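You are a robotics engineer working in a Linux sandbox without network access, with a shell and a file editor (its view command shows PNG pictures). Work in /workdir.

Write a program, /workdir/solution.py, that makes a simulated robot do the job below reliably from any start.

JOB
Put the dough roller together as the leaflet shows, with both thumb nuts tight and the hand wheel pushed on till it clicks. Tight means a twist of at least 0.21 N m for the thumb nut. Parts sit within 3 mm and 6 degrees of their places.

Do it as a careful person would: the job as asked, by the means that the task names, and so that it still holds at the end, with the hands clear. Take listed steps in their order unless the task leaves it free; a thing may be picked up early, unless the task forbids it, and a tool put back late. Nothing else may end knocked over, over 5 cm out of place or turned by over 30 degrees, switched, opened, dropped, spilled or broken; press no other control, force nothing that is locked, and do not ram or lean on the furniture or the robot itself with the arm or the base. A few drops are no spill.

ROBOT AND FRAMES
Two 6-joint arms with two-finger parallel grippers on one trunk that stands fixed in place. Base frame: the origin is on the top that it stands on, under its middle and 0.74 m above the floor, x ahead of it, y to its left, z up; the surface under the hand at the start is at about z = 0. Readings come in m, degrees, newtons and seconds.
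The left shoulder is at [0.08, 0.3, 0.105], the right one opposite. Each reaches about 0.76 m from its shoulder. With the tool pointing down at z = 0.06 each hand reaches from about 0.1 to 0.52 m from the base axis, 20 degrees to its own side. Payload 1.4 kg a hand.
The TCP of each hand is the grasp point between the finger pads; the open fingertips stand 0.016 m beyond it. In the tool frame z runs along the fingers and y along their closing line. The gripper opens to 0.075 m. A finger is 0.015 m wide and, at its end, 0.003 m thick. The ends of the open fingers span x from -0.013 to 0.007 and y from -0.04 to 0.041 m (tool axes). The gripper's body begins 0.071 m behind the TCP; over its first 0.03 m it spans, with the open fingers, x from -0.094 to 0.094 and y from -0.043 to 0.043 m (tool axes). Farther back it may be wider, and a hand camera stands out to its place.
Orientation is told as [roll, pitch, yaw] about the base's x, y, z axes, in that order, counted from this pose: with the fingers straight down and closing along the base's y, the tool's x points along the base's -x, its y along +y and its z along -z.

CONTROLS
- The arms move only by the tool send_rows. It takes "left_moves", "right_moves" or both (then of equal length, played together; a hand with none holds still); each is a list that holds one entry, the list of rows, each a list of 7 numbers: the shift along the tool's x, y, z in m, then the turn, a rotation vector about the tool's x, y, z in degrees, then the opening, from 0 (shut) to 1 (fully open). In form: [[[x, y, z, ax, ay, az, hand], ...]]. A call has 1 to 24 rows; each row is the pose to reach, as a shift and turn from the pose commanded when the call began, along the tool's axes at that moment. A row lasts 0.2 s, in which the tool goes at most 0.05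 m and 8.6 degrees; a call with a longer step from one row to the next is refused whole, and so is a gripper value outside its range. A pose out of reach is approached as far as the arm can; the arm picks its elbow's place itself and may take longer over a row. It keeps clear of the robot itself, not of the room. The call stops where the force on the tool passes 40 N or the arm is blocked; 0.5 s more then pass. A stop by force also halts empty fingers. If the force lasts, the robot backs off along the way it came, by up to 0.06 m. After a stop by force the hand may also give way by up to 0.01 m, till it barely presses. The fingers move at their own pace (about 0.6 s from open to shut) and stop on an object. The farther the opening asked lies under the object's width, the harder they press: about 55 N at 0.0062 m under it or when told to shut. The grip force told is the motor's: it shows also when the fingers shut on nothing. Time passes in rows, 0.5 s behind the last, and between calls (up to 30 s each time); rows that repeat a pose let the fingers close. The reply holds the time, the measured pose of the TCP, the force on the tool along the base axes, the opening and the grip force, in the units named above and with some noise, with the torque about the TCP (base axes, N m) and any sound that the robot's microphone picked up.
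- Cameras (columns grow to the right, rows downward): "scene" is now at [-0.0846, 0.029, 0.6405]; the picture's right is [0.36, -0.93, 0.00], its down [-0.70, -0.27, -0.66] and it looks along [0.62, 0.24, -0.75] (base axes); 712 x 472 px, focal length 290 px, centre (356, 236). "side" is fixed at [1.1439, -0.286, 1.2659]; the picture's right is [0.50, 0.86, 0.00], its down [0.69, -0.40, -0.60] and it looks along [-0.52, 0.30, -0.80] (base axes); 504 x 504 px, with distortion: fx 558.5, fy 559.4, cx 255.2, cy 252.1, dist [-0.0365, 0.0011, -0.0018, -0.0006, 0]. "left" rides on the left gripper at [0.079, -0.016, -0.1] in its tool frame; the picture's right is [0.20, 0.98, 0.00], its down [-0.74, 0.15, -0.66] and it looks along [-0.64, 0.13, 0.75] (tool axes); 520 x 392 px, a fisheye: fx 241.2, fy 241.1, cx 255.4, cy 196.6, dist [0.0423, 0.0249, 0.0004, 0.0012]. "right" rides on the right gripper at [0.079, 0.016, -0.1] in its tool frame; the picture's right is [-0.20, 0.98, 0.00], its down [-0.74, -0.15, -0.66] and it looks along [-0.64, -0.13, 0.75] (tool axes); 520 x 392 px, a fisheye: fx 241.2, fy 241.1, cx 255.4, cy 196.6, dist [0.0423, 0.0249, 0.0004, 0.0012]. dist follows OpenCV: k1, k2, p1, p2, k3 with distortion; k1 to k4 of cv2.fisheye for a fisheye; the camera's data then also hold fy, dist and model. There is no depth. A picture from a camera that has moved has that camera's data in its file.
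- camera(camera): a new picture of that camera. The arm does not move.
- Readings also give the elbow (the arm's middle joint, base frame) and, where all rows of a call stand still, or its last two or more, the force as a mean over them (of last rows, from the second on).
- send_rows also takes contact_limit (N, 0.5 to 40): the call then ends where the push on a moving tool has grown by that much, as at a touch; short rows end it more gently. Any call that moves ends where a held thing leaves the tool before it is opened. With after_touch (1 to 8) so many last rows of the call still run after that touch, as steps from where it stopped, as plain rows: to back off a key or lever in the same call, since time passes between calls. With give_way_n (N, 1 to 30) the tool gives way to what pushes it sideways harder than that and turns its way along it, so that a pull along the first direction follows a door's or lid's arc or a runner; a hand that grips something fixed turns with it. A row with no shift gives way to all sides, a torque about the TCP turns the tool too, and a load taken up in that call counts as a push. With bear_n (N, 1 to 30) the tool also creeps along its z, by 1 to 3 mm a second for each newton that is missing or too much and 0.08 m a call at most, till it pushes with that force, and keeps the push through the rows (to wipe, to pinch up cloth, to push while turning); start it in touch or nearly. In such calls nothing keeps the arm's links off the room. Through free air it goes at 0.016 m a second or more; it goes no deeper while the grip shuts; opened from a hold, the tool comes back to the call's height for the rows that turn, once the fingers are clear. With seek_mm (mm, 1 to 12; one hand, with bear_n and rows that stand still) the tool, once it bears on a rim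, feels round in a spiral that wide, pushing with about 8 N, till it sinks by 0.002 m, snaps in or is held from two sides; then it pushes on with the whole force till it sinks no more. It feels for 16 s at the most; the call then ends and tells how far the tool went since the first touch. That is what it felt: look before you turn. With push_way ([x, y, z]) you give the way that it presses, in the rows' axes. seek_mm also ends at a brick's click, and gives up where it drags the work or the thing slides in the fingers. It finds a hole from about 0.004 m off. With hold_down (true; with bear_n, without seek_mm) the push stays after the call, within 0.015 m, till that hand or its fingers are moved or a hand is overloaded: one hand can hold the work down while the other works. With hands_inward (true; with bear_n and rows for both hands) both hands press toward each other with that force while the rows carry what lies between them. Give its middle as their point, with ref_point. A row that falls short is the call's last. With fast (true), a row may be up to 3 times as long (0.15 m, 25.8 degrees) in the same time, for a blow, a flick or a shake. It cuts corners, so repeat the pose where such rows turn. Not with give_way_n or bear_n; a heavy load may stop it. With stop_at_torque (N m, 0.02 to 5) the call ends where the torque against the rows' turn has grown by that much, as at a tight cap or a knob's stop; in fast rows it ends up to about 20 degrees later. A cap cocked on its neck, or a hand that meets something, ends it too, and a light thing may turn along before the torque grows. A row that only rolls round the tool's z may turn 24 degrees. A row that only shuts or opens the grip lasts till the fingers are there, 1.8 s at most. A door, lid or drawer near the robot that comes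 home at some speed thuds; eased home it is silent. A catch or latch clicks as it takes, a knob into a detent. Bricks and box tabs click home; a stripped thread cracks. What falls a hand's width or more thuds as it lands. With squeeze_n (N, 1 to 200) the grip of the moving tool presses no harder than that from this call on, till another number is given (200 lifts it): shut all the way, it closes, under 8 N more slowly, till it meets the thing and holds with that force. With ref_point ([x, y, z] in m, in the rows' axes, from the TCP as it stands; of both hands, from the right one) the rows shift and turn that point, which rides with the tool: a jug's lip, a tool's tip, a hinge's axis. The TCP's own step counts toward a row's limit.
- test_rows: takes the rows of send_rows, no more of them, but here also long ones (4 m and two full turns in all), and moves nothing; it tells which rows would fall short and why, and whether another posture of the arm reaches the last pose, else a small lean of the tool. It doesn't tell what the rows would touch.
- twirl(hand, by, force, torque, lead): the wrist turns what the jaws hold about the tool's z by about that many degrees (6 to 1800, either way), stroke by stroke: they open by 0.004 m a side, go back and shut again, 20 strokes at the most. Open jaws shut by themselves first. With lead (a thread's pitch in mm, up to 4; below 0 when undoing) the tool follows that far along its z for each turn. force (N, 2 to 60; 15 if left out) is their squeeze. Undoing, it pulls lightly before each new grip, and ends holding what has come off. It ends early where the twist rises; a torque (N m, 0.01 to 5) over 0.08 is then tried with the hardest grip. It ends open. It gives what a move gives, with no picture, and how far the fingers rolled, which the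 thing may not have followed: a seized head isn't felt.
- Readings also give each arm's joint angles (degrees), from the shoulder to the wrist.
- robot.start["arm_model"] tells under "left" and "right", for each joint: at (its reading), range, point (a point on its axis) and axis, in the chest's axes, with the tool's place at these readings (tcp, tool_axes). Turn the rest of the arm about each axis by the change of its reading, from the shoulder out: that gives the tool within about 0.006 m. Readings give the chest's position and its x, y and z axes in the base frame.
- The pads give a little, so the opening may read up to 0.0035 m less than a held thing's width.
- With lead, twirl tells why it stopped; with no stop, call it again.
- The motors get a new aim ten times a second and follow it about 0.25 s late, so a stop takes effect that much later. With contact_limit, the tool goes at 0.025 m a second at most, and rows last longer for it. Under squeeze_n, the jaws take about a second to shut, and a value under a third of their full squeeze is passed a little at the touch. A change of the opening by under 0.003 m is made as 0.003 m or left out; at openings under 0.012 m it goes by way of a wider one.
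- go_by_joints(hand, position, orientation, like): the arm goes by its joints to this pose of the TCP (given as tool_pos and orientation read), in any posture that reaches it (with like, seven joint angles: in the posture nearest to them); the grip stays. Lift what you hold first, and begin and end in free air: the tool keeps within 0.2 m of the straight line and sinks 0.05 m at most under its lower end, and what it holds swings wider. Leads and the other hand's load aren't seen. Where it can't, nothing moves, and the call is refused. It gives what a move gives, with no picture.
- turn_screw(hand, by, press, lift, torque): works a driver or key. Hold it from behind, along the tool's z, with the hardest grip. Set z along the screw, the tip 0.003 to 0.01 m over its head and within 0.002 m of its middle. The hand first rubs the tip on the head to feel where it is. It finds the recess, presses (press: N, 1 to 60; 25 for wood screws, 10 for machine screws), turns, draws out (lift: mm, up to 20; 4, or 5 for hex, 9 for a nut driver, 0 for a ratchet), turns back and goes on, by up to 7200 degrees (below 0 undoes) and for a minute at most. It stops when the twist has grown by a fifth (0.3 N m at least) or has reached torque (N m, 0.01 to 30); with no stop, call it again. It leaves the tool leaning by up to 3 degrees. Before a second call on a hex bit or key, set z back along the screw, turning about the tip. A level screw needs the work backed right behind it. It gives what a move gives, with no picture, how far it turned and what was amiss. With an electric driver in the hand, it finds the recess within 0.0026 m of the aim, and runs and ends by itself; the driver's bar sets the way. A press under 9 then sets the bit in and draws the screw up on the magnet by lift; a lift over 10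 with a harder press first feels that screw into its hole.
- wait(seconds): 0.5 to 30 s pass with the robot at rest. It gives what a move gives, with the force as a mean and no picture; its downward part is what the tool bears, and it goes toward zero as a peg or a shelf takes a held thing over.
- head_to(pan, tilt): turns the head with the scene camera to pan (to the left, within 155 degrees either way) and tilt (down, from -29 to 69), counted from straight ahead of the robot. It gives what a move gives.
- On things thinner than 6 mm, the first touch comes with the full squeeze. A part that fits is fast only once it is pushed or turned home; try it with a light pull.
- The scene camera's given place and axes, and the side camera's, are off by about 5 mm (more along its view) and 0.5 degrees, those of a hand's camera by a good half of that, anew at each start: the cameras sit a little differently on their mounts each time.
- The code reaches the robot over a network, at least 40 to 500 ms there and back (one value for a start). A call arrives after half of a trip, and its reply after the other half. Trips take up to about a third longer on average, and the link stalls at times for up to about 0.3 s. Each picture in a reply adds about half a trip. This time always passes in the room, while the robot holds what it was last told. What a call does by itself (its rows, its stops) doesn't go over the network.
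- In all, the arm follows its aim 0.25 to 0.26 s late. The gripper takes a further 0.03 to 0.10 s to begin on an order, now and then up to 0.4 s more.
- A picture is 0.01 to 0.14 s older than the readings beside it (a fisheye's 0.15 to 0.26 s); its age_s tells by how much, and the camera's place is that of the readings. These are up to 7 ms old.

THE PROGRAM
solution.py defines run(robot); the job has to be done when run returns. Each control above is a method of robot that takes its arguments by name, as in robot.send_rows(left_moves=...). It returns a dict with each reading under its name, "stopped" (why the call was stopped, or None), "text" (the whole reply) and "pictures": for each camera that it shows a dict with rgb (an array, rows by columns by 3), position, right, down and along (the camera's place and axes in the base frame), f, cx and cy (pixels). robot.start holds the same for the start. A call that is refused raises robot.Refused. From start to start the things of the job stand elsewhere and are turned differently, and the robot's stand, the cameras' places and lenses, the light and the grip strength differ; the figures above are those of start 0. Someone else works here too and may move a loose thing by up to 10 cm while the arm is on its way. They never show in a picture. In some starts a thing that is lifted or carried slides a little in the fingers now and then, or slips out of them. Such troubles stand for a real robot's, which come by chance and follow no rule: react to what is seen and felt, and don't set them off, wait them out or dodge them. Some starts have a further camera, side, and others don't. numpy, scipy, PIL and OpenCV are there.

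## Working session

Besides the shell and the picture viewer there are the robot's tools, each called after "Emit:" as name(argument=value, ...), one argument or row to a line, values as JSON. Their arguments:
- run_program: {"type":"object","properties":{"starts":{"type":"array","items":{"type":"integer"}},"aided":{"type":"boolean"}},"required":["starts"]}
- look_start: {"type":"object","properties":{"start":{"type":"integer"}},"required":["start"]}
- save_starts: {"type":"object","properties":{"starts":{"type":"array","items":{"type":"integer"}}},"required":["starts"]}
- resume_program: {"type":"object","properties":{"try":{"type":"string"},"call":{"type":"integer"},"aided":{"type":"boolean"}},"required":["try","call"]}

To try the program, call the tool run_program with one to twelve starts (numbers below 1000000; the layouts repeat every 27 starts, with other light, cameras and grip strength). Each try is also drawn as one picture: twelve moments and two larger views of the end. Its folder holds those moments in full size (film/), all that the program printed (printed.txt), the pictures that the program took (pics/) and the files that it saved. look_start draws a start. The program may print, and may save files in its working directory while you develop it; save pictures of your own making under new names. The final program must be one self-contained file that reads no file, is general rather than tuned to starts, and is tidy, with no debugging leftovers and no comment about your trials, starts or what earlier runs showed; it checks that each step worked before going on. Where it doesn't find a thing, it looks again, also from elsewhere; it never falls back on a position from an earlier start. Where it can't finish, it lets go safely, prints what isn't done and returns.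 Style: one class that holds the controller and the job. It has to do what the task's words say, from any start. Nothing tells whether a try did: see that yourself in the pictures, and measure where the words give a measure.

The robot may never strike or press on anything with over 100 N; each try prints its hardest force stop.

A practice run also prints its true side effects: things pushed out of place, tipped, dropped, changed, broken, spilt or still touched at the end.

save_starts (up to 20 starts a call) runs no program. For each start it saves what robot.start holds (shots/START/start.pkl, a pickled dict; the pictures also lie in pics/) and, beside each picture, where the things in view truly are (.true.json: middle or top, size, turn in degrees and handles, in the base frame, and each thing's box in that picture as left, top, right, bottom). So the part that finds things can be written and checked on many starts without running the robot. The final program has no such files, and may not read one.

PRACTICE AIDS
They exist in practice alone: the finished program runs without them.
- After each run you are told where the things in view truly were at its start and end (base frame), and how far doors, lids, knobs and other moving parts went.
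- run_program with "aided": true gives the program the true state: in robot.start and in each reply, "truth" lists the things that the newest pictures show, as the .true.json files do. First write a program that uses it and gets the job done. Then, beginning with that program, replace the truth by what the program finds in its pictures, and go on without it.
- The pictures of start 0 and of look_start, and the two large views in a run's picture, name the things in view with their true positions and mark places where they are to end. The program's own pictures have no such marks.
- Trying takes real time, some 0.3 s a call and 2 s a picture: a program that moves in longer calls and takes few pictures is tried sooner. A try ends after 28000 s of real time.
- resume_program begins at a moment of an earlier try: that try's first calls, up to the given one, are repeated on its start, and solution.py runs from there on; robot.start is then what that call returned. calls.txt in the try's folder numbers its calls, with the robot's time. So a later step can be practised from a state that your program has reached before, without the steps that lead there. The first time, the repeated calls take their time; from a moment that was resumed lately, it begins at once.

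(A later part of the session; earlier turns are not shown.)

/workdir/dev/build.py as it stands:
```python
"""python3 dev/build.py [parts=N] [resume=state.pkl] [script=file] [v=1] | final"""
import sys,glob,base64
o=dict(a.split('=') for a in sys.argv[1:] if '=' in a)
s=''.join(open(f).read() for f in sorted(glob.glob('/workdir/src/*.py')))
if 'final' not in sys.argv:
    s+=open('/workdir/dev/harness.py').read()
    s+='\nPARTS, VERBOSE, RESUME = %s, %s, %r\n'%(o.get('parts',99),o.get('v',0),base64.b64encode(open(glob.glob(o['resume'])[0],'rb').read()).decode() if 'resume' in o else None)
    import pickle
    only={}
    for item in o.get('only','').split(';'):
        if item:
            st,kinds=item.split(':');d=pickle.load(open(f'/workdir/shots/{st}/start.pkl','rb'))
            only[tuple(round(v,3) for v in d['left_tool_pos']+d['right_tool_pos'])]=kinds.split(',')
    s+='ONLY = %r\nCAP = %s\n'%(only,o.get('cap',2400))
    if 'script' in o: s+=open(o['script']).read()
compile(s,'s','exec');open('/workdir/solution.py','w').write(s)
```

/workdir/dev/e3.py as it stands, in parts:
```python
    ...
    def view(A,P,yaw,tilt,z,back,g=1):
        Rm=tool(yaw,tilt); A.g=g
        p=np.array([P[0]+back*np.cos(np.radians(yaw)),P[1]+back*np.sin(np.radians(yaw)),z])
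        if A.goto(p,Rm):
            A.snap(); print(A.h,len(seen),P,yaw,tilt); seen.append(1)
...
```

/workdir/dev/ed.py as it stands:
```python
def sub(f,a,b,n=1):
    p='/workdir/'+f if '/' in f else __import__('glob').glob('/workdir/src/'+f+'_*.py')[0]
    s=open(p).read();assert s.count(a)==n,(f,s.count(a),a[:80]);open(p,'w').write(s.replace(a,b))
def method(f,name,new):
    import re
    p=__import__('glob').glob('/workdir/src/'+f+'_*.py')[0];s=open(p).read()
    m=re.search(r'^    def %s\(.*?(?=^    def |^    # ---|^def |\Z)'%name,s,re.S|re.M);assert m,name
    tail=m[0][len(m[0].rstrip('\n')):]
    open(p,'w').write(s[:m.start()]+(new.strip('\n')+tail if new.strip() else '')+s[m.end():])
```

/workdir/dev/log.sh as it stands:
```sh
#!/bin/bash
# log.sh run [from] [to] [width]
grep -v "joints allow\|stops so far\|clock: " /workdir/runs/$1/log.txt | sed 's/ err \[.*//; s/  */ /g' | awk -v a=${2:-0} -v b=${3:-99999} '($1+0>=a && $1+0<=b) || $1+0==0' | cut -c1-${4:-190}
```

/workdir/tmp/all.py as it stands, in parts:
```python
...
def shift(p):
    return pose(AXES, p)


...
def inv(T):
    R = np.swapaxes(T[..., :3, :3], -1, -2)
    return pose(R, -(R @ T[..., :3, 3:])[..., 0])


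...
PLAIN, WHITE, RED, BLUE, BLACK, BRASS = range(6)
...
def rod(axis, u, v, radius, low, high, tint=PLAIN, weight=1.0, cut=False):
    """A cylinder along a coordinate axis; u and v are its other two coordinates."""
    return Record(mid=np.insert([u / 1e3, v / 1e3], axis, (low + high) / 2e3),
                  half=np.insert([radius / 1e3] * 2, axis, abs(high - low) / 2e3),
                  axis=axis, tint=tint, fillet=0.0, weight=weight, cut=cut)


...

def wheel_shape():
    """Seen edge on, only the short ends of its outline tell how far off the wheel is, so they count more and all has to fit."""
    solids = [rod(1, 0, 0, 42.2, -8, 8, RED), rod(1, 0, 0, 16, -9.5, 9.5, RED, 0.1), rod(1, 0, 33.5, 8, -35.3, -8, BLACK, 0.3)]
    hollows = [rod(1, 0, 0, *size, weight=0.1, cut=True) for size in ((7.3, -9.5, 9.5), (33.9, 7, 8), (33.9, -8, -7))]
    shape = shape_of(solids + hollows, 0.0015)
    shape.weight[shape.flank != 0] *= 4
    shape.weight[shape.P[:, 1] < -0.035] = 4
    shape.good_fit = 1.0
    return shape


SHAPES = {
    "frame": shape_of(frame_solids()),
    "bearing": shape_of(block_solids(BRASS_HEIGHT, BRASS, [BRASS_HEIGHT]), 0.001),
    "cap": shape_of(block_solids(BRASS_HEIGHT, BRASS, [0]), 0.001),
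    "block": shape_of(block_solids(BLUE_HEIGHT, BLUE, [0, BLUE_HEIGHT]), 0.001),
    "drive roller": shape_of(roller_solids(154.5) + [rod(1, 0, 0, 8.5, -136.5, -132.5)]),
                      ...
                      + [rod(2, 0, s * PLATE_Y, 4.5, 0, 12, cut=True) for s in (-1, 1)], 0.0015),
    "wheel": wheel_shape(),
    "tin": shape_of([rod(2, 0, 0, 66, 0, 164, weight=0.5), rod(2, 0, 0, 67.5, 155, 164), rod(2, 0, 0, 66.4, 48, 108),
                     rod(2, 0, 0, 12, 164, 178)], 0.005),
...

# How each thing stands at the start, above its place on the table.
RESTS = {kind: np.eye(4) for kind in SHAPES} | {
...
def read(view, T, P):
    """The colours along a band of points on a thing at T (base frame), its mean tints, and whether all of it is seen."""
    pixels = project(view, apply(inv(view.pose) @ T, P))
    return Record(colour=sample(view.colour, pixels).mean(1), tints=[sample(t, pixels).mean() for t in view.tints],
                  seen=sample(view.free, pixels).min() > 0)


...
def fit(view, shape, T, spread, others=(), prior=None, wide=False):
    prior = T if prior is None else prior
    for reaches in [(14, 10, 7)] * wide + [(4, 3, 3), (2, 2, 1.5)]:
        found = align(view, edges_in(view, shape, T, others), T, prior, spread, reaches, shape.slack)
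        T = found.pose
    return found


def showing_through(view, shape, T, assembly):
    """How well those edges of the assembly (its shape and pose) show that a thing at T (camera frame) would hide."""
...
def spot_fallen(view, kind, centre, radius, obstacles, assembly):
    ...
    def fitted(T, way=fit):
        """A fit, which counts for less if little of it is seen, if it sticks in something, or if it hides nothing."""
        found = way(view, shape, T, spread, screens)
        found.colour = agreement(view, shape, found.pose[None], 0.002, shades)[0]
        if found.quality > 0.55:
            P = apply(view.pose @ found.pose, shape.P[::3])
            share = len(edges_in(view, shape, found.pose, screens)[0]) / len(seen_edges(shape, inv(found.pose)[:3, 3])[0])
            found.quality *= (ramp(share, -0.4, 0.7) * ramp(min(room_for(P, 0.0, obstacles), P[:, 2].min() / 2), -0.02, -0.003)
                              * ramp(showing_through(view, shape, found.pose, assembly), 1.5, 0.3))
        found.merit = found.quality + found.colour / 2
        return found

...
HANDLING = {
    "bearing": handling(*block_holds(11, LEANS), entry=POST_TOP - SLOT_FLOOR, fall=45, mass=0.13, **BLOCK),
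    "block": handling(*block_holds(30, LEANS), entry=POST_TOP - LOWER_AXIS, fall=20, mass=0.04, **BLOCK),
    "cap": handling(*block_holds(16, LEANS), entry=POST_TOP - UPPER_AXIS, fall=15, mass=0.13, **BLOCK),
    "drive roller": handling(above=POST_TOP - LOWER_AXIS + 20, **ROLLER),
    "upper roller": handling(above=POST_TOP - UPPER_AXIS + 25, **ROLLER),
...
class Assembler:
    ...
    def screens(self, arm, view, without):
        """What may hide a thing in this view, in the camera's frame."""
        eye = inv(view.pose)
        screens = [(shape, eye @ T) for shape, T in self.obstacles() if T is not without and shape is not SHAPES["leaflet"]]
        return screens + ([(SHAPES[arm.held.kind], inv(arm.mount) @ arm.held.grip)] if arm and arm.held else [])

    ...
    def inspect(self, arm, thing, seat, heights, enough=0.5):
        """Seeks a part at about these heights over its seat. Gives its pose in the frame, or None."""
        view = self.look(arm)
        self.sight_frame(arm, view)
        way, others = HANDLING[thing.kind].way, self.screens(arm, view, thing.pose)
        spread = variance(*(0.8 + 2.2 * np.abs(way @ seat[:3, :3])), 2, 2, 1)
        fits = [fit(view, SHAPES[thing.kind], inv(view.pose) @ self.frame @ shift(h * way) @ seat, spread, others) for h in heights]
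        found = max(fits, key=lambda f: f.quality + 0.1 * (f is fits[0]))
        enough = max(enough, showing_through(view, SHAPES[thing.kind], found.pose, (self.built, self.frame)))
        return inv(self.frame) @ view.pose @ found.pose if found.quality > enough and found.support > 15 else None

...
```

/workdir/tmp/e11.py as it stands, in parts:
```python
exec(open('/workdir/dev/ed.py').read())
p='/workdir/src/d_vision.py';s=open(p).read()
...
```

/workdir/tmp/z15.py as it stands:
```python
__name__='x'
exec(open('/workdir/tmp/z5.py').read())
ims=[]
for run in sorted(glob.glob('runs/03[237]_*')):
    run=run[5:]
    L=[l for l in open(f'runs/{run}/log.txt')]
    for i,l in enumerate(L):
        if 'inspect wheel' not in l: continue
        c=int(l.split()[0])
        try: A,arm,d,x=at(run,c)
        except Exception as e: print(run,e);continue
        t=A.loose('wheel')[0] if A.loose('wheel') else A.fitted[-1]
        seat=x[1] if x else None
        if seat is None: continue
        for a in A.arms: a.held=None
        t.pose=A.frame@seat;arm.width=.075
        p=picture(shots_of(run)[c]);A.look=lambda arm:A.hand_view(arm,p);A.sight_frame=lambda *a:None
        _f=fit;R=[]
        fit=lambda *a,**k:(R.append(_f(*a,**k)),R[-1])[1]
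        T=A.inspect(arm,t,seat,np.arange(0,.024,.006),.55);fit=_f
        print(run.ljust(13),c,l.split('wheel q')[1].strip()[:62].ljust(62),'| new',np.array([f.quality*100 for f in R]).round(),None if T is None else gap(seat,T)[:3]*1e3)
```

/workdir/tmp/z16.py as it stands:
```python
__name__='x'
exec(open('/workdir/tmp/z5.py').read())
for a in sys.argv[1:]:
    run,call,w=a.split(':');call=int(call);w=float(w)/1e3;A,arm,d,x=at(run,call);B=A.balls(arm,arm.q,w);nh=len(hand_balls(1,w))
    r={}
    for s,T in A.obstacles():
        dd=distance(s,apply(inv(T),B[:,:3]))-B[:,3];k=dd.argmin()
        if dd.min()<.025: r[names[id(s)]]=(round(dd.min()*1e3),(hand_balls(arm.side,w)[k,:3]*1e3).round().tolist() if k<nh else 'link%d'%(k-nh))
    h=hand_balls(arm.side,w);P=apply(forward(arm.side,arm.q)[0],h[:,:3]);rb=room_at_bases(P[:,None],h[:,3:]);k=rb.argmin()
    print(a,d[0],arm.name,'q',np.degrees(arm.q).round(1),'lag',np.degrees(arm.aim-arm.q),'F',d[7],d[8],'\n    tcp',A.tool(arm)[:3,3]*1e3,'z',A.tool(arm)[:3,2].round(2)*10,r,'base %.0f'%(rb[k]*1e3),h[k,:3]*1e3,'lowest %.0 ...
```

View /workdir/tmp/m.png

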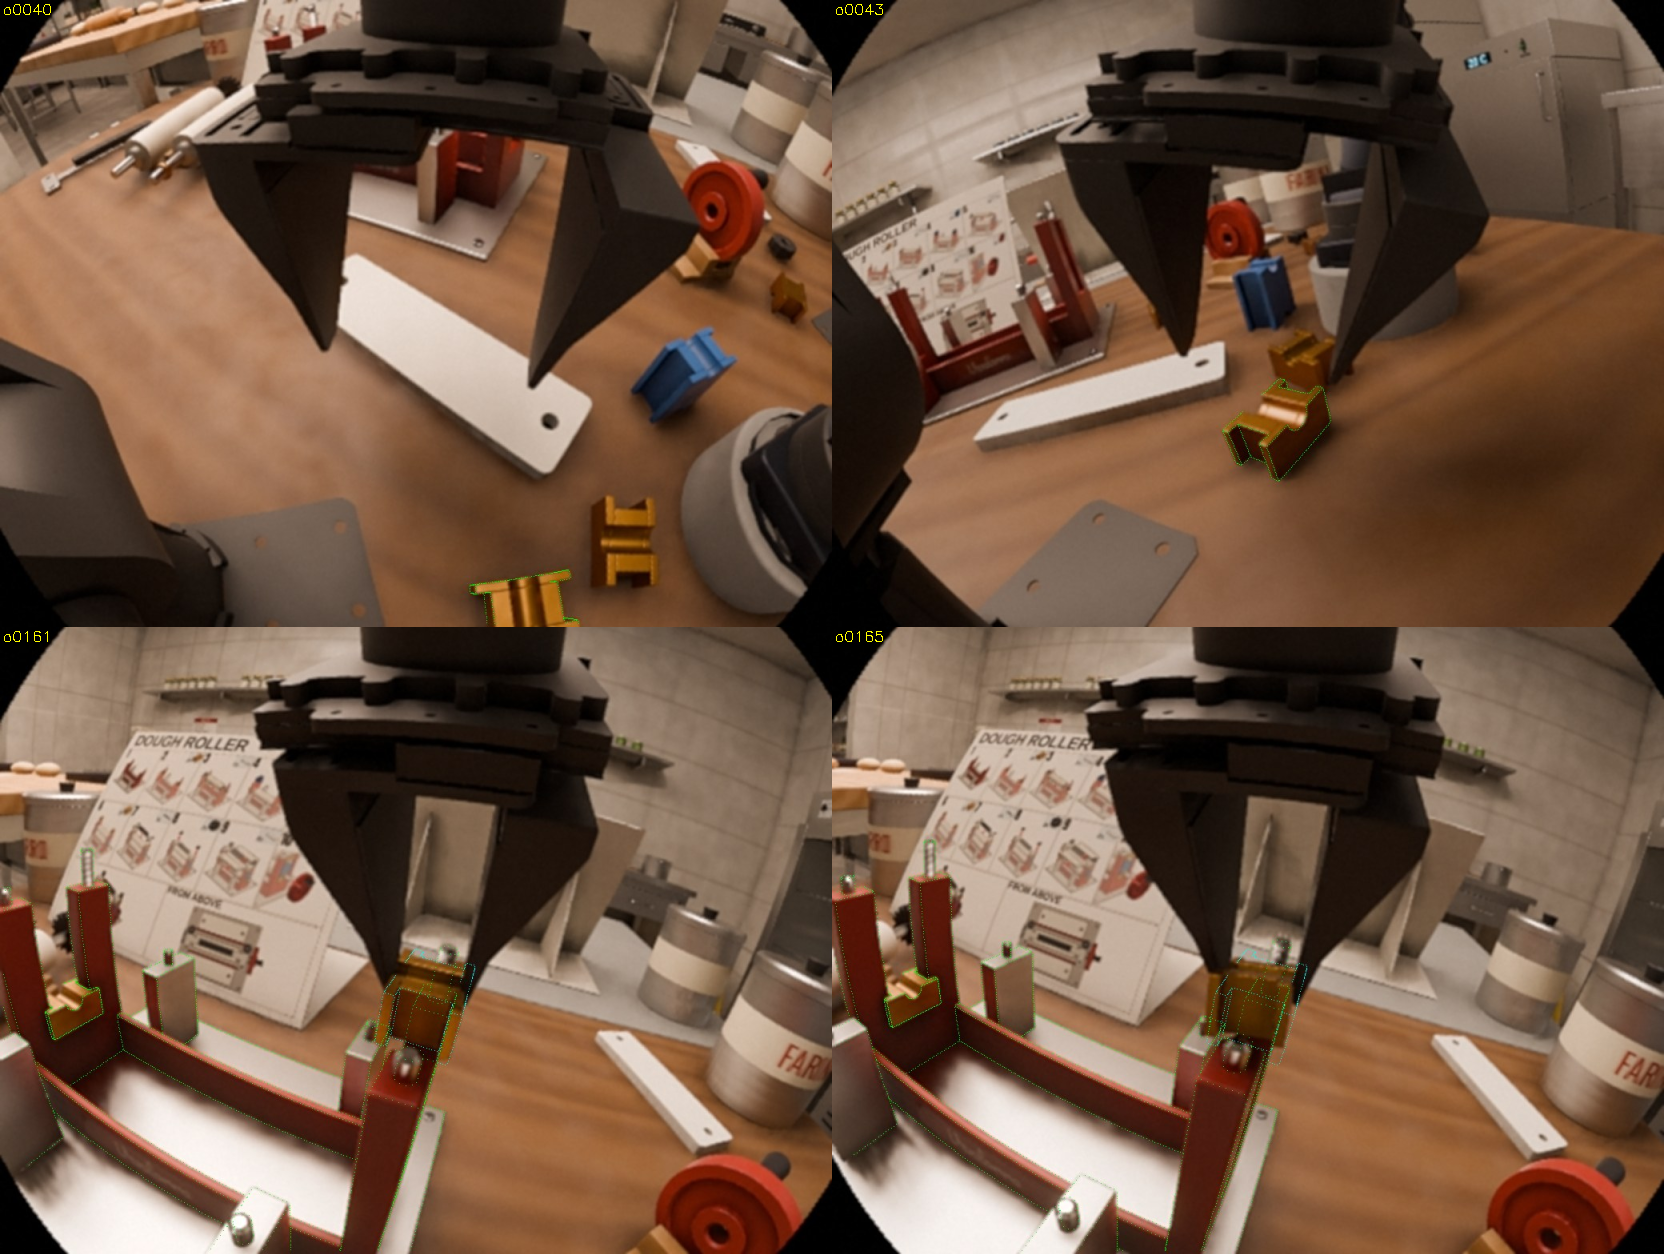

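```bash
cd /workdir; dev/log.sh 037_start100 900 1110 170 | grep -v "sight left built\|trim\|held q" | head -100; python3 tmp/z16.py 037_start100:{997,1000}:60
```

```text
 0 sight left frame q 0.82 n 1043 [-0.28 -0.34 0.01 -0.03 0.03 -0.03]
 900 turned F [-2. -8. -0.] w 31.0 26.0 [-0.19, 0.2, 0.13] [ 0.67 1.69 -1.52 2.1 -0.97 2.47]
 904 sight right built q 0.74 n 1266 [-0.01 0.01 -0.01 -0. -0. 0. ]
 904 inspect nut q [0.82 0.83 0.83] n 106 [-0.18 -0.5 5.02 -0.19 -0.63 0. ]
 906 turned F [-3. -9. 0.] w 30.7 21.2 [-0.21, 0.2, 0.12] [ 0.24 1.31 -1.15 1.19 -0.83 1.85]
 910 sight right built q 0.78 n 1593 [ 0.01 -0.01 0. 0. 0. 0. ]
 910 inspect nut q [0.81 0.81 0.8 ] n 105 [ 0.06 -0.23 4.68 0.08 -0.6 0. ]
 912 turned F [-2. -9. 1.] w 30.7 21.0 [-0.19, 0.1, 0.11] [ 0.38 1.1 -0.74 1. -0.7 1.8 ]
 916 sight right built q 0.77 n 1600 [ 0. -0. 0. 0. 0. -0.]
 916 inspect nut q [0.82 0.82 0.82] n 106 [-0.04 -0.2 4.12 0.16 -0.52 -0. ]
 918 turned F [-2. -9. -1.] w 31.0 22.4 [-0.2, 0.2, 0.15] [ 0.58 1.3 -0.98 1.43 -1. 2.13]
 922 sight right built q 0.76 n 1314 [-0.01 0. -0. -0. -0. 0. ]
 922 inspect nut q [0.76 0.82 0.76] n 99 [ 0.04 -0.13 3.76 0.19 -0.59 -0. ]
 924 turned F [-2. -9. 0.] w 30.7 16.5 [-0.13, 0.19, 0.16] [ 0.45 1.19 -1.06 1.2 -1.03 1.82]
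 928 sight right built q 0.79 n 1601 [ 0. -0. -0. -0. 0. 0.]
 928 inspect nut q [0.85 0.84 0.84] n 109 [ 0.01 -0.2 3.35 0.22 -0.57 0. ]
 930 turned F [-2. -9. 1.] w 31.3 21.9 [-0.09, 0.12, 0.13] [ 0.51 1.26 -1.2 1.38 -1.24 1.87]
 934 sight right built q 0.76 n 1300 [-0. 0.01 -0. -0. -0. 0. ]
 934 inspect nut q [0.81 0.8 0.79] n 105 [-0.11 -0.2 2.81 -0.03 -0.62 -0. ]
 936 turned F [-2. -9. -0.] w 30.7 20.4 [-0.11, 0.17, 0.11] [ 0.34 1.56 -1.42 1.63 -0.91 1.96]
 940 sight right built q 0.78 n 1586 [ 0. -0. -0. 0. 0. 0.]
 940 inspect nut q [0.82 0.82 0.81] n 107 [-0.18 -0.48 2.5 0.18 -0.45 0. ]
 942 turned F [-2. -9. 0.] w 30.7 22.2 [-0.07, 0.18, 0.15] [ 0.49 1.14 -1.03 1.16 -1.13 1.7 ]
 946 sight right built q 0.77 n 1528 [-0. 0. 0. -0. 0. 0.]
 946 inspect nut q [0.82 0.82 0.28] n 105 [ 0.02 -0.33 1.95 -0.11 -0.7 0. ]
 948 turned F [-3. -8. 0.] w 31.0 26.3 [-0.21, 0.23, 0.11] [ 0.4 1.23 -1.03 1.25 -1.01 1.97]
 952 sight right built q 0.77 n 1577 [ 0.01 -0.01 -0. 0. 0. -0. ]
 952 inspect nut q [0.84 0.82 0.84] n 109 [-0.07 -0.23 1.59 0.39 -0.43 0. ]
 954 turned F [-2. -9. 0.] w 30.7 16.4 [-0.07, 0.18, 0.13] [ 0.54 1.22 -1.26 1.42 -0.98 1.74]
 958 sight right built q 0.75 n 1340 [-0.01 0.01 0. 0. -0. -0. ]
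 958 inspect nut q [0.84 0.83 0.84] n 109 [-0.14 -0.43 1.07 0.15 -0.42 0. ]
 960 turned F [-2. -8. 1.] w 31.3 21.9 [-0.08, 0.18, 0.1] [ 0.39 1.21 -1.41 1.46 -0.92 1.49]
 964 sight right built q 0.77 n 1585 [ 0. -0. -0. -0. 0. 0.]
 964 inspect nut q [0.81 0.81 0.82] n 105 [ 0.15 -0.18 0.52 0.07 -0.74 -0. ]
 966 turned F [ -1. -10. 0.] w 31.0 26.3 [0.09, 0.18, 0.34] [ 0.83 1.22 -1.37 1.93 -0.62 2.06]
 970 sight right built q 0.78 n 1563 [-0. 0. -0. -0. -0. 0.]
 970 inspect nut q [0.76 0.76 0.76] n 98 [ 0.16 -0.02 0.32 0.13 -0.46 0. ]
 971 step yaw 113.2 F [2. 2. 1.] w 29.9 57.4 [0.0, 0.04, 0.02] [ 0.17 -0.18 0.31 -0.47 -0.3 -0.1 ]
 972 step yaw 112.5 F [10. 3. 7.] w 29.9 57.0 [-0.3, 0.42, 0.49] [ 0.58 -1.61 2.06 -2.42 -1.49 1.54]
 973 step yaw 111.3 F [11. 2. 7.] w 29.9 56.6 [-0.2, 0.32, 0.44] [ 0.65 -1.35 1.62 -2.04 -1.65 1.73]
 974 step yaw 110.0 F [10. 1. 6.] w 29.9 57.0 [-0.14, 0.29, 0.54] [ 0.67 -1.38 1.62 -2.11 -1.77 2.04]
 975 step yaw 108.8 F [10. 1. 6.] w 29.9 57.3 [-0.15, 0.24, 0.56] [ 0.74 -1.41 1.65 -2.22 -1.9 2.38]
 976 step yaw 107.1 F [10. 2. 6.] w 29.9 56.8 [-0.17, 0.4, 0.63] [ 0.76 -1. 1.02 -1.55 -1.97 2.04]
 977 step yaw 106.4 F [10. 2. 7.] w 30.2 57.2 [-0.09, 0.35, 0.69] [ 0.86 -1.37 1.51 -2.22 -2.27 3.04]
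 978 step yaw 104.6 F [10. 2. 7.] w 30.2 57.1 [-0.13, 0.37, 0.75] [ 0.76 -1.15 1.28 -1.88 -2.03 2.58]
 979 step yaw 103.4 F [10. 1. 7.] w 30.2 57.1 [-0.08, 0.34, 0.75] [ 0.79 -1.31 1.51 -2.17 -2.12 2.97]
 979 tighten 0.5
 979 turned F [10. 1. 7.] w 30.2 57.1 [-0.08, 0.34, 0.75] [ 0.79 -1.31 1.51 -2.17 -2.12 2.97]
 982 ===== plate [67.9 0. 77.8] clock 2496.5 real 4229
 982 chose merit -1.7 reach -0.0 in 1.1 s
 982 pick right plate at [ 304.39 -304.54 0. ] yaw 67 merit -1.68 z [ 0. -0.34 -0.94] up [0. 0. 1.] stop None
 982 route right 1 to [ 3. -18. 133. 43. -5. 22.]
 984 sight right plate q 0.79 n 327 [ 1.8 -12.93 -0.64 -0.28 0.42 0.01]
 984 confirm True plate True [ 306.19 -317.46 -0.64] up [-0.01 0. 1. ]
 989 picked True F [-1. 0. -2.] w 53.4
 989 put_in
 989 route right 3 to [39. 57. 17. 84. 10. -6.]
 992 sight right built q 0.72 n 409 [ 0.01 -0.01 0.01 -0. 0. 0. ]
 996 sight right built q 0.69 n 270 [-0.01 0.01 0. -0. -0. 0. ]
 997 put_down
 997 route right 3 to [ -0. -14. 132. 41. -4. 19.]
 998 STOPPED send_rows stopped in row 24 (right hand): the arm was blocked; the commanded pose is now the measured one
1000 TRAVEL FAILED [ -0.46 -13.74 132.36 41.33 -3.9 19.22] [ -9.48 29.68 23.84 78.55 -27.39 13.81]
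1000 route right 1 to [ 26. 25. 89. 45. 10. -20.]
1004 let_go
1007 put False
1007 chose merit -4.5 reach -0.1 in 1.1 s
1007 pick right plate at [ 437.24 -100.92 0. ] yaw 135 merit -4.51 z [ 0. -0.71 -0.71] up [0. 0. 1.] stop None
1007 route right 2 to [ 23. 9. 117. 9. 19. -18.]
1009 sight right plate q 0.81 n 182 [ 0.29 0.79 -0.59 0.17 0.01 0.81]
1009 confirm True plate True [ 437.53 -100.13 -0.59] up [ 0. -0. 1.]
1014 picked True F [ 2. 0. -0.] w 53.4
1014 put_in
1014 route right 2 to [39. 24. 83. 25. 12. -3.]
1016 sight right built q 0.90 n 331 [ 0. -0. 0. 0. 0. -0.]
1020 sight right built q 0.87 n 239 [-0.01 0. -0.01 -0. -0. -0. ]
1022 sight right built q 0.90 n 263 [-0. 0. -0. -0. 0. 0.]
1022 let_down from [ 0.67 0.29 18.72 -1.79 -0.73 0.01]
1024 sight right built q 0.93 n 242 [-0. -0. -0. 0. -0. -0.]
1024 wiggle from [ 0.86 0.01 5.19 -2.68 0.35 0.15] F [-4. -3. -1.] w 53.4
1027 sight right built q 0.91 n 254 [ 0. -0. 0. 0. -0. 0.]
1027 let_down True at [ 0.98 0.24 2.27 -0.07 -0.39 -0.12] F [-2. -3. -2.] w 53.4
1027 let_go
1031 put True
1032 sight right built q 0.75 n 339 [ 0. 0. 0. -0. -0. 0.]
1032 inspect plate q [0.9 0.69 0.2 ] n 186 [-0.01 0.45 -0.65 0.41 0.3 0.05]
1032 check True
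1032 ===== plate [-67.9 0. 77.8] clock 2617.9 real 4459
1032 chose merit -0.4 reach -0.0 in 1.0 s
1032 pick left plate at [163.13 140.55 0. ] yaw -57 merit -0.39 z [ 0. 0. -1.] up [0. 0. 1.] stop None
1032 route right 2 to [-100. 20. 62. 80. 0. 0.]
1034 route left 1 to [-66. -14. 131. 65. 1. 84.]
1037 sight left plate q 0.96 n 292 [-2.21 -5.33 -0.37 -0.08 0.33 -0.4 ]
1037 confirm True plate True [160.92 135.23 -0.37] up [-0. -0.01 1. ]
1041 picked True F [ 1. 2. -3.] w 53.4
1041 put_in
1041 route left 3 to [-20. 17. 86. 77. 1. -62.]
1050 let_down from [ 0.65 -0.32 17.93 -0.13 0.01 0.24]
1052 let_down True at [-0.09 0.5 1.47 1.82 3.01 0.16] F [-3. 1. -1.] w 53.4
1052 let_go
037_start100:997:60 997 right q [40.  56.8 17.  84.1  8.7 -5.9] lag [ 0.1 -1.1  0.1  1.  -0.  -0.1] F [-0.2, 0.9, -2.1] [0.14, -0.11, 0.01] 
    tcp [426.6  26.5 128. ] z [ 2.   2.8 -9.4] {'upper roller': (11, [5.0, 32.0, 14.0]), 'bridge': (13, [-4.0, 41.0, -46.0])} base 301 [  89.   18. -112.] lowest 60
037_start100:1000:60 1000 right q [ -9.5  29.7  23.8  78.6 -27.4  13.8] lag [ 0.1 -1.   1.5 -1.  -0.4 -0.1] F [1.7, -0.1, 3.5] [0.03, -0.1, 0.0] 
    tcp [ 476.5 -448.8  334.8] z [ 5.2 -6.1 -6. ] {} base 306 [  89.   18. -112.] lowest 60
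```

```bash
cd /workdir; for r in runs/032_* runs/033_* runs/037_*; do python3 - $r <<'E'
import sys,re
r=sys.argv[1];L=open(r+'/log.txt').read().splitlines();k=None;out=[];nd=0;nw=0
for l in L:
    if '=====' in l: k=l.split('=====')[1].split('[')[0].strip()
    if 'put_in' in l: nd=0
    if 'let_down from' in l: nd+=1
    if 'put False' in l: out.append(f'putF:{k}@{l.split()[0]}/{nd}')
    elif 'put True' in l and nd>1: out.append(f'retry:{k}@{l.split()[0]}/{nd}')
    if 'picked False' in l: out.append(f'pickF:{k}@{l.split()[0]}')
    if 'check False' in l: out.append(f'checkF:{k}@{l.split()[0]}')
    if 'LOST' in l: out.append(f'LOST:{k}')
    if 'passed its limit' in l: out.append(f'F40:{k}@{l.split()[0]}')
    if 'blocked' in l: out.append(f'blocked:{k}@{l.split()[0]}')
    if 'TRAVEL FAILED' in l: out.append(f'trav@{l.split()[0]}')
    if 'PUSH' in l and 'wheel' not in l: out.append(f'push:{k}')
print(r[5:],int(r.split('start')[1])%27,L[-1].split('clock')[1].split()[0],' '.join(out))
E
done
```

```text
032_start54 0 1884.8 
032_start55 1 1829.3 retry:bearing@87/2 retry:cap@263/3 pickF:plate@673
032_start56 2 1636.8 LOST:bearing pickF:bearing@49 pickF:bearing@121 pickF:bearing@131 pickF:cap@329 pickF:cap@342 pickF:cap@379 LOST:cap
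032_start57 3 1743.8 retry:bearing@81/2 LOST:block
032_start58 4 1535.7 pickF:bearing@54
032_start59 5 1923.9 retry:bridge@302/3
032_start61 7 2153.6 putF:plate@646/0
032_start62 8 1688.1 pickF:nut@507
032_start66 12 1940.0 pickF:block@124 retry:cap@321/2 pickF:bridge@326 retry:bridge@391/2
032_start67 13 1989.4 retry:bridge@347/2
032_start68 14 1741.3 retry:nut@285/2
032_start73 19 2365.7 pickF:cap@281 pickF:bridge@353 putF:plate@785/0 blocked:wheel@897
033_start60 6 1903.5 pickF:block@126
033_start63 9 2399.4 pickF:cap@265 retry:cap@343/2 putF:bridge@447/5 pickF:bridge@455 LOST:plate LOST:plate
033_start64 10 2370.2 putF:block@289/5 putF:cap@502/5 pickF:plate@993 retry:wheel@1086/2
033_start65 11 1776.7 putF:plate@728/5
033_start69 15 1729.3 pickF:bearing@57 pickF:plate@684
033_start70 16 2064.1 
033_start71 17 1793.6 pickF:bearing@19 pickF:plate@692
033_start72 18 1797.3 pickF:cap@197
033_start74 20 1728.7 retry:nut@332/2 trav@495 retry:plate@690/2 pickF:plate@700 pickF:plate@711
033_start75 21 2125.2 retry:nut@500/3 retry:plate@778/5
033_start76 22 2055.3 pickF:cap@196 LOST:cap putF:plate@758/5 retry:wheel@876/2
033_start77 23 2055.7 LOST:cap LOST:bridge LOST:plate putF:wheel@857/5
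037_start100 19 2872.5 F40:bearing@48 pickF:bearing@52 F40:bearing@162 putF:bearing@186/5 pickF:cap@393 pickF:cap@412 putF:bridge@604/5 blocked:plate@998 trav@1000 putF:plate@1007/0 pickF:wheel@1061
037_start104 23 1946.5 LOST:cap pickF:bridge@263 pickF:bridge@268 putF:wheel@786/5 pickF:wheel@791
037_start106 25 2303.5 LOST:bearing retry:bridge@384/3 putF:wheel@912/5
037_start107 26 1873.3 
037_start115 7 1881.3 
037_start134 26 1974.0 
037_start87 6 1765.1 retry:nut@508/2
037_start89 8 1673.1 trav@502 retry:plate@696/3
037_start91 10 1700.4 
037_start94 13 1904.6 pickF:block@106 pickF:block@128 LOST:nut
037_start96 15 1843.3 F40:plate@635
037_start98 17 1987.5 pickF:cap@224
```

```bash
cd /workdir; cat > tmp/e1.py <<'E'
exec(open('dev/ed.py').read())
sub('c','''def wheel_shape():
    """Seen edge on, only the short ends of its outline tell how far off the wheel is, so they count more and all has to fit."""
    solids = [rod(1, 0, 0, 42.2, -8, 8, RED), rod(1, 0, 0, 16, -9.5, 9.5, RED, 0.1), rod(1, 0, 33.5, 8, -35.3, -8, BLACK, 0.3)]
''','''def wheel_shape(*knob):
    """Seen edge on, only the short ends of its outline tell how far off the wheel is, so they count more and all has to fit."""
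    solids = [rod(1, 0, 0, 42.2, -8, 8, RED), rod(1, 0, 0, 16, -9.5, 9.5, RED, 0.1), *knob]
''')
sub('c','''    "wheel": wheel_shape(),
''','''    "wheel": wheel_shape(rod(1, 0, 33.5, 8, -35.3, -8, BLACK, 0.3)),
''')
sub('c','''# How each thing stands at the start''','''# What is sought of a part in its seat: there the wheel may turn, and its knob be anywhere.
SEATED = SHAPES | {"wheel": wheel_shape()}

# How each thing stands at the start''')
sub('h','''        way, others = HANDLING[thing.kind].way, self.screens(arm, view, thing.pose)
''','''        shape, way, others = SEATED[thing.kind], HANDLING[thing.kind].way, self.screens(arm, view, thing.pose)
''')
sub('h','''fit(view, SHAPES[thing.kind], inv(view.pose) @ self.frame @ shift(h''','''fit(view, shape, inv(view.pose) @ self.frame @ shift(h''')
sub('h','''showing_through(view, SHAPES[thing.kind], found.pose''','''showing_through(view, shape, found.pose''')
E
python3 tmp/e1.py; python3 tmp/z15.py | cut -c1-50,82-
```

```text
032_start54   727 [0.67 0.4  0.13 0.49] n 97 [-0.1| new [84. 78. 24. 47.] [-0.  -1.  -0.4]
032_start55   766 [0.62 0.39 0.14 0.27] n 153 [-0.| new [71. 55. 34. 46.] [-0.5 -1.8  0. ]
032_start57   774 [0.82 0.36 0.24 0.29] n 227 [ 0.| new [90. 50. 39. 57.] [ 0.2 -1.3 -0.7]
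032_start58   686 [0.89 0.4  0.11 0.22] n 234 [ 0.| new [94. 54. 34. 45.] [ 0.1 -0.7 -0.6]
032_start59   706 [0.86 0.83 0.21 0.63] n 118 [ 0.| new [96. 94. 38. 76.] [-0.1 -2.8 -0.2]
032_start61   763 [0.76 0.39 0.13 0.24] n 194 [-0.| new [83. 57. 37. 53.] [-0.2 -0.9 -0. ]
032_start62   807 [0.44 0.28 0.24 0.26] n 115 None| new [77. 77. 28. 47.] [ 0.1 -2.9 -0.2]
032_start62   810 [0.86 0.92 0.1  0.57] n 141 [ 0.| new [98. 99. 23. 39.] [ 0.2 -3.3 -0.7]
032_start66   856 [0.8  0.36 0.15 0.5 ] n 118 [ 0.| new [83. 52. 25. 41.] [ 0.1 -2.4 -0.2]
032_start67   796 [0.69 0.48 0.27 0.36] n 167 [ 0.| new [94. 63. 39. 63.] [ 0.2 -2.1 -0.9]
032_start68   686 [0.8  0.47 0.2  0.54] n 118 [-0.| new [84. 60. 37. 29.] [-0.  -3.5 -0.3]
032_start73   870 [0.91 0.22 0.13 0.32] n 143 [-1.| new [99. 32. 21. 39.] [-1.1 -0.5 -0.9]
033_start60   746 [0.76 0.3  0.23 0.23] n 220 [ 0.| new [89. 40. 38. 55.] [ 0.2 -0.6 -0.8]
033_start63   974 [0.48 0.73 0.26 0.29] n 207 [ 0.| new [46. 76. 27. 44.] [ 0.1 -3.4 -0.4]
033_start64   1087 [0.87 0.22 0.22 0.29] n 201 [ 0 | new [92. 36. 35. 30.] [ 0.2  0.6 -0.9]
033_start65   795 [0.62 0.56 0.07 0.32] n 185 [ 0.| new [67. 45. 19. 34.] [-0.1 -1.7 -0.7]
033_start69   754 [0.78 0.33 0.23 0.31] n 222 [ 0.| new [90. 45. 45. 55.] [ 0.3 -0.4 -0.9]
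033_start70   848 [0.88 0.28 0.23 0.33] n 151 [ 0.| new [93. 41. 39. 58.] [ 0.1 -1.4 -0.7]
033_start71   781 [0.81 0.38 0.23 0.36] n 226 [ 0.| new [92. 56. 44. 68.] [ 0.3 -1.1 -0.6]
033_start72   728 [0.8  0.42 0.16 0.23] n 232 [ 0.| new [92. 48. 20. 47.] [ 0.3 -1.1 -0.9]
033_start74   781 [0.81 0.62 0.22 0.33] n 192 [ 0.| new [90. 56. 41. 59.] [-0.6 -1.  -0. ]
033_start75   812 [0.84 0.23 0.23 0.38] n 143 [ 0.| new [92. 47. 43. 58.] [ 0.2 -0.8 -0.7]
033_start76   877 [0.82 0.16 0.22 0.49] n 123 [ 0.| new [89. 37. 47. 59.] [ 0.2 -1.5 -0.8]
033_start77   885 [0.85 0.42 0.08 0.25] n 231 [-0.| new [92. 50. 39. 48.] [ 0.1  0.4 -0.4]
037_start100  1104 [0.71 0.39 0.15 0.43] n 107 [ 0 | new [82. 55. 41. 65.] [ 0.1 -2.  -0.5]
037_start106  938 [0.33 0.52 0.43 0.25] n 192 None| new [92. 54. 48. 26.] [-0.9 -3.  -1.2]
037_start106  943 [0.28 0.48 0.14 0.12] n 164 None| new [40. 81. 25. 24.] [-0.7 -4.4 -0.1]
037_start106  948 [0.12 0.76 0.07 0.03] n 126 [-1.| new [30. 77. 27.  9.] [-1.3 -6.  -1.1]
037_start106  966 [0.92 0.09 0.07 0.12] n 70 [-0.0| new [100.  19.  30.  30.] [ 0.1  1.  -0.2]
037_start107  738 [0.8  0.19 0.14 0.54] n 108 [ 0.| new [75. 31. 27. 62.] [ 0.2 -0.4 -1. ]
037_start115  731 [0.86 0.43 0.1  0.31] n 236 [ 0.| new [90. 50. 20. 51.] [ 0.2 -0.8 -0.9]
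037_start134  733 [0.77 0.38 0.17 0.27] n 204 [ 0.| new [79. 52. 38. 54.] [ 0.1 -0.8 -0.7]
037_start87   758 [0.78 0.36 0.12 0.25] n 212 [ 0.| new [85. 55. 39. 53.] [-0.6 -1.2  0. ]
037_start89   751 [0.74 0.48 0.14 0.22] n 182 [-0.| new [80. 63. 33. 45.] [-0.2 -1.6 -0.1]
037_start91   726 [0.78 0.42 0.14 0.29] n 222 [ 0.| new [88. 51. 35. 57.] [-0.4 -0.7 -0.1]
037_start94   839 [0.8  0.42 0.24 0.3 ] n 230 [-0.| new [94. 50. 34. 56.] [ 0.1 -1.3 -0.7]
037_start96   716 [0.71 0.35 0.15 0.27] n 182 [-0.| new [73. 56. 33. 53.] [-0.3 -0.5  0. ]
037_start98   773 [0.73 0.73 0.18 0.24] n 189 [-0.| new [84. 47. 40. 51.] [-0.1 -2.7 -0.5]
```

```bash
cd /workdir; python3 dev/build.py cap=4200; python3 -c "import ast;ast.parse(open('solution.py').read())"; rm -rf tmp/src_038; cp -r src tmp/src_038; df -h /workdir | tail -1
```

```text
/dev/vda        252G  7.5G   74G  10% /
```

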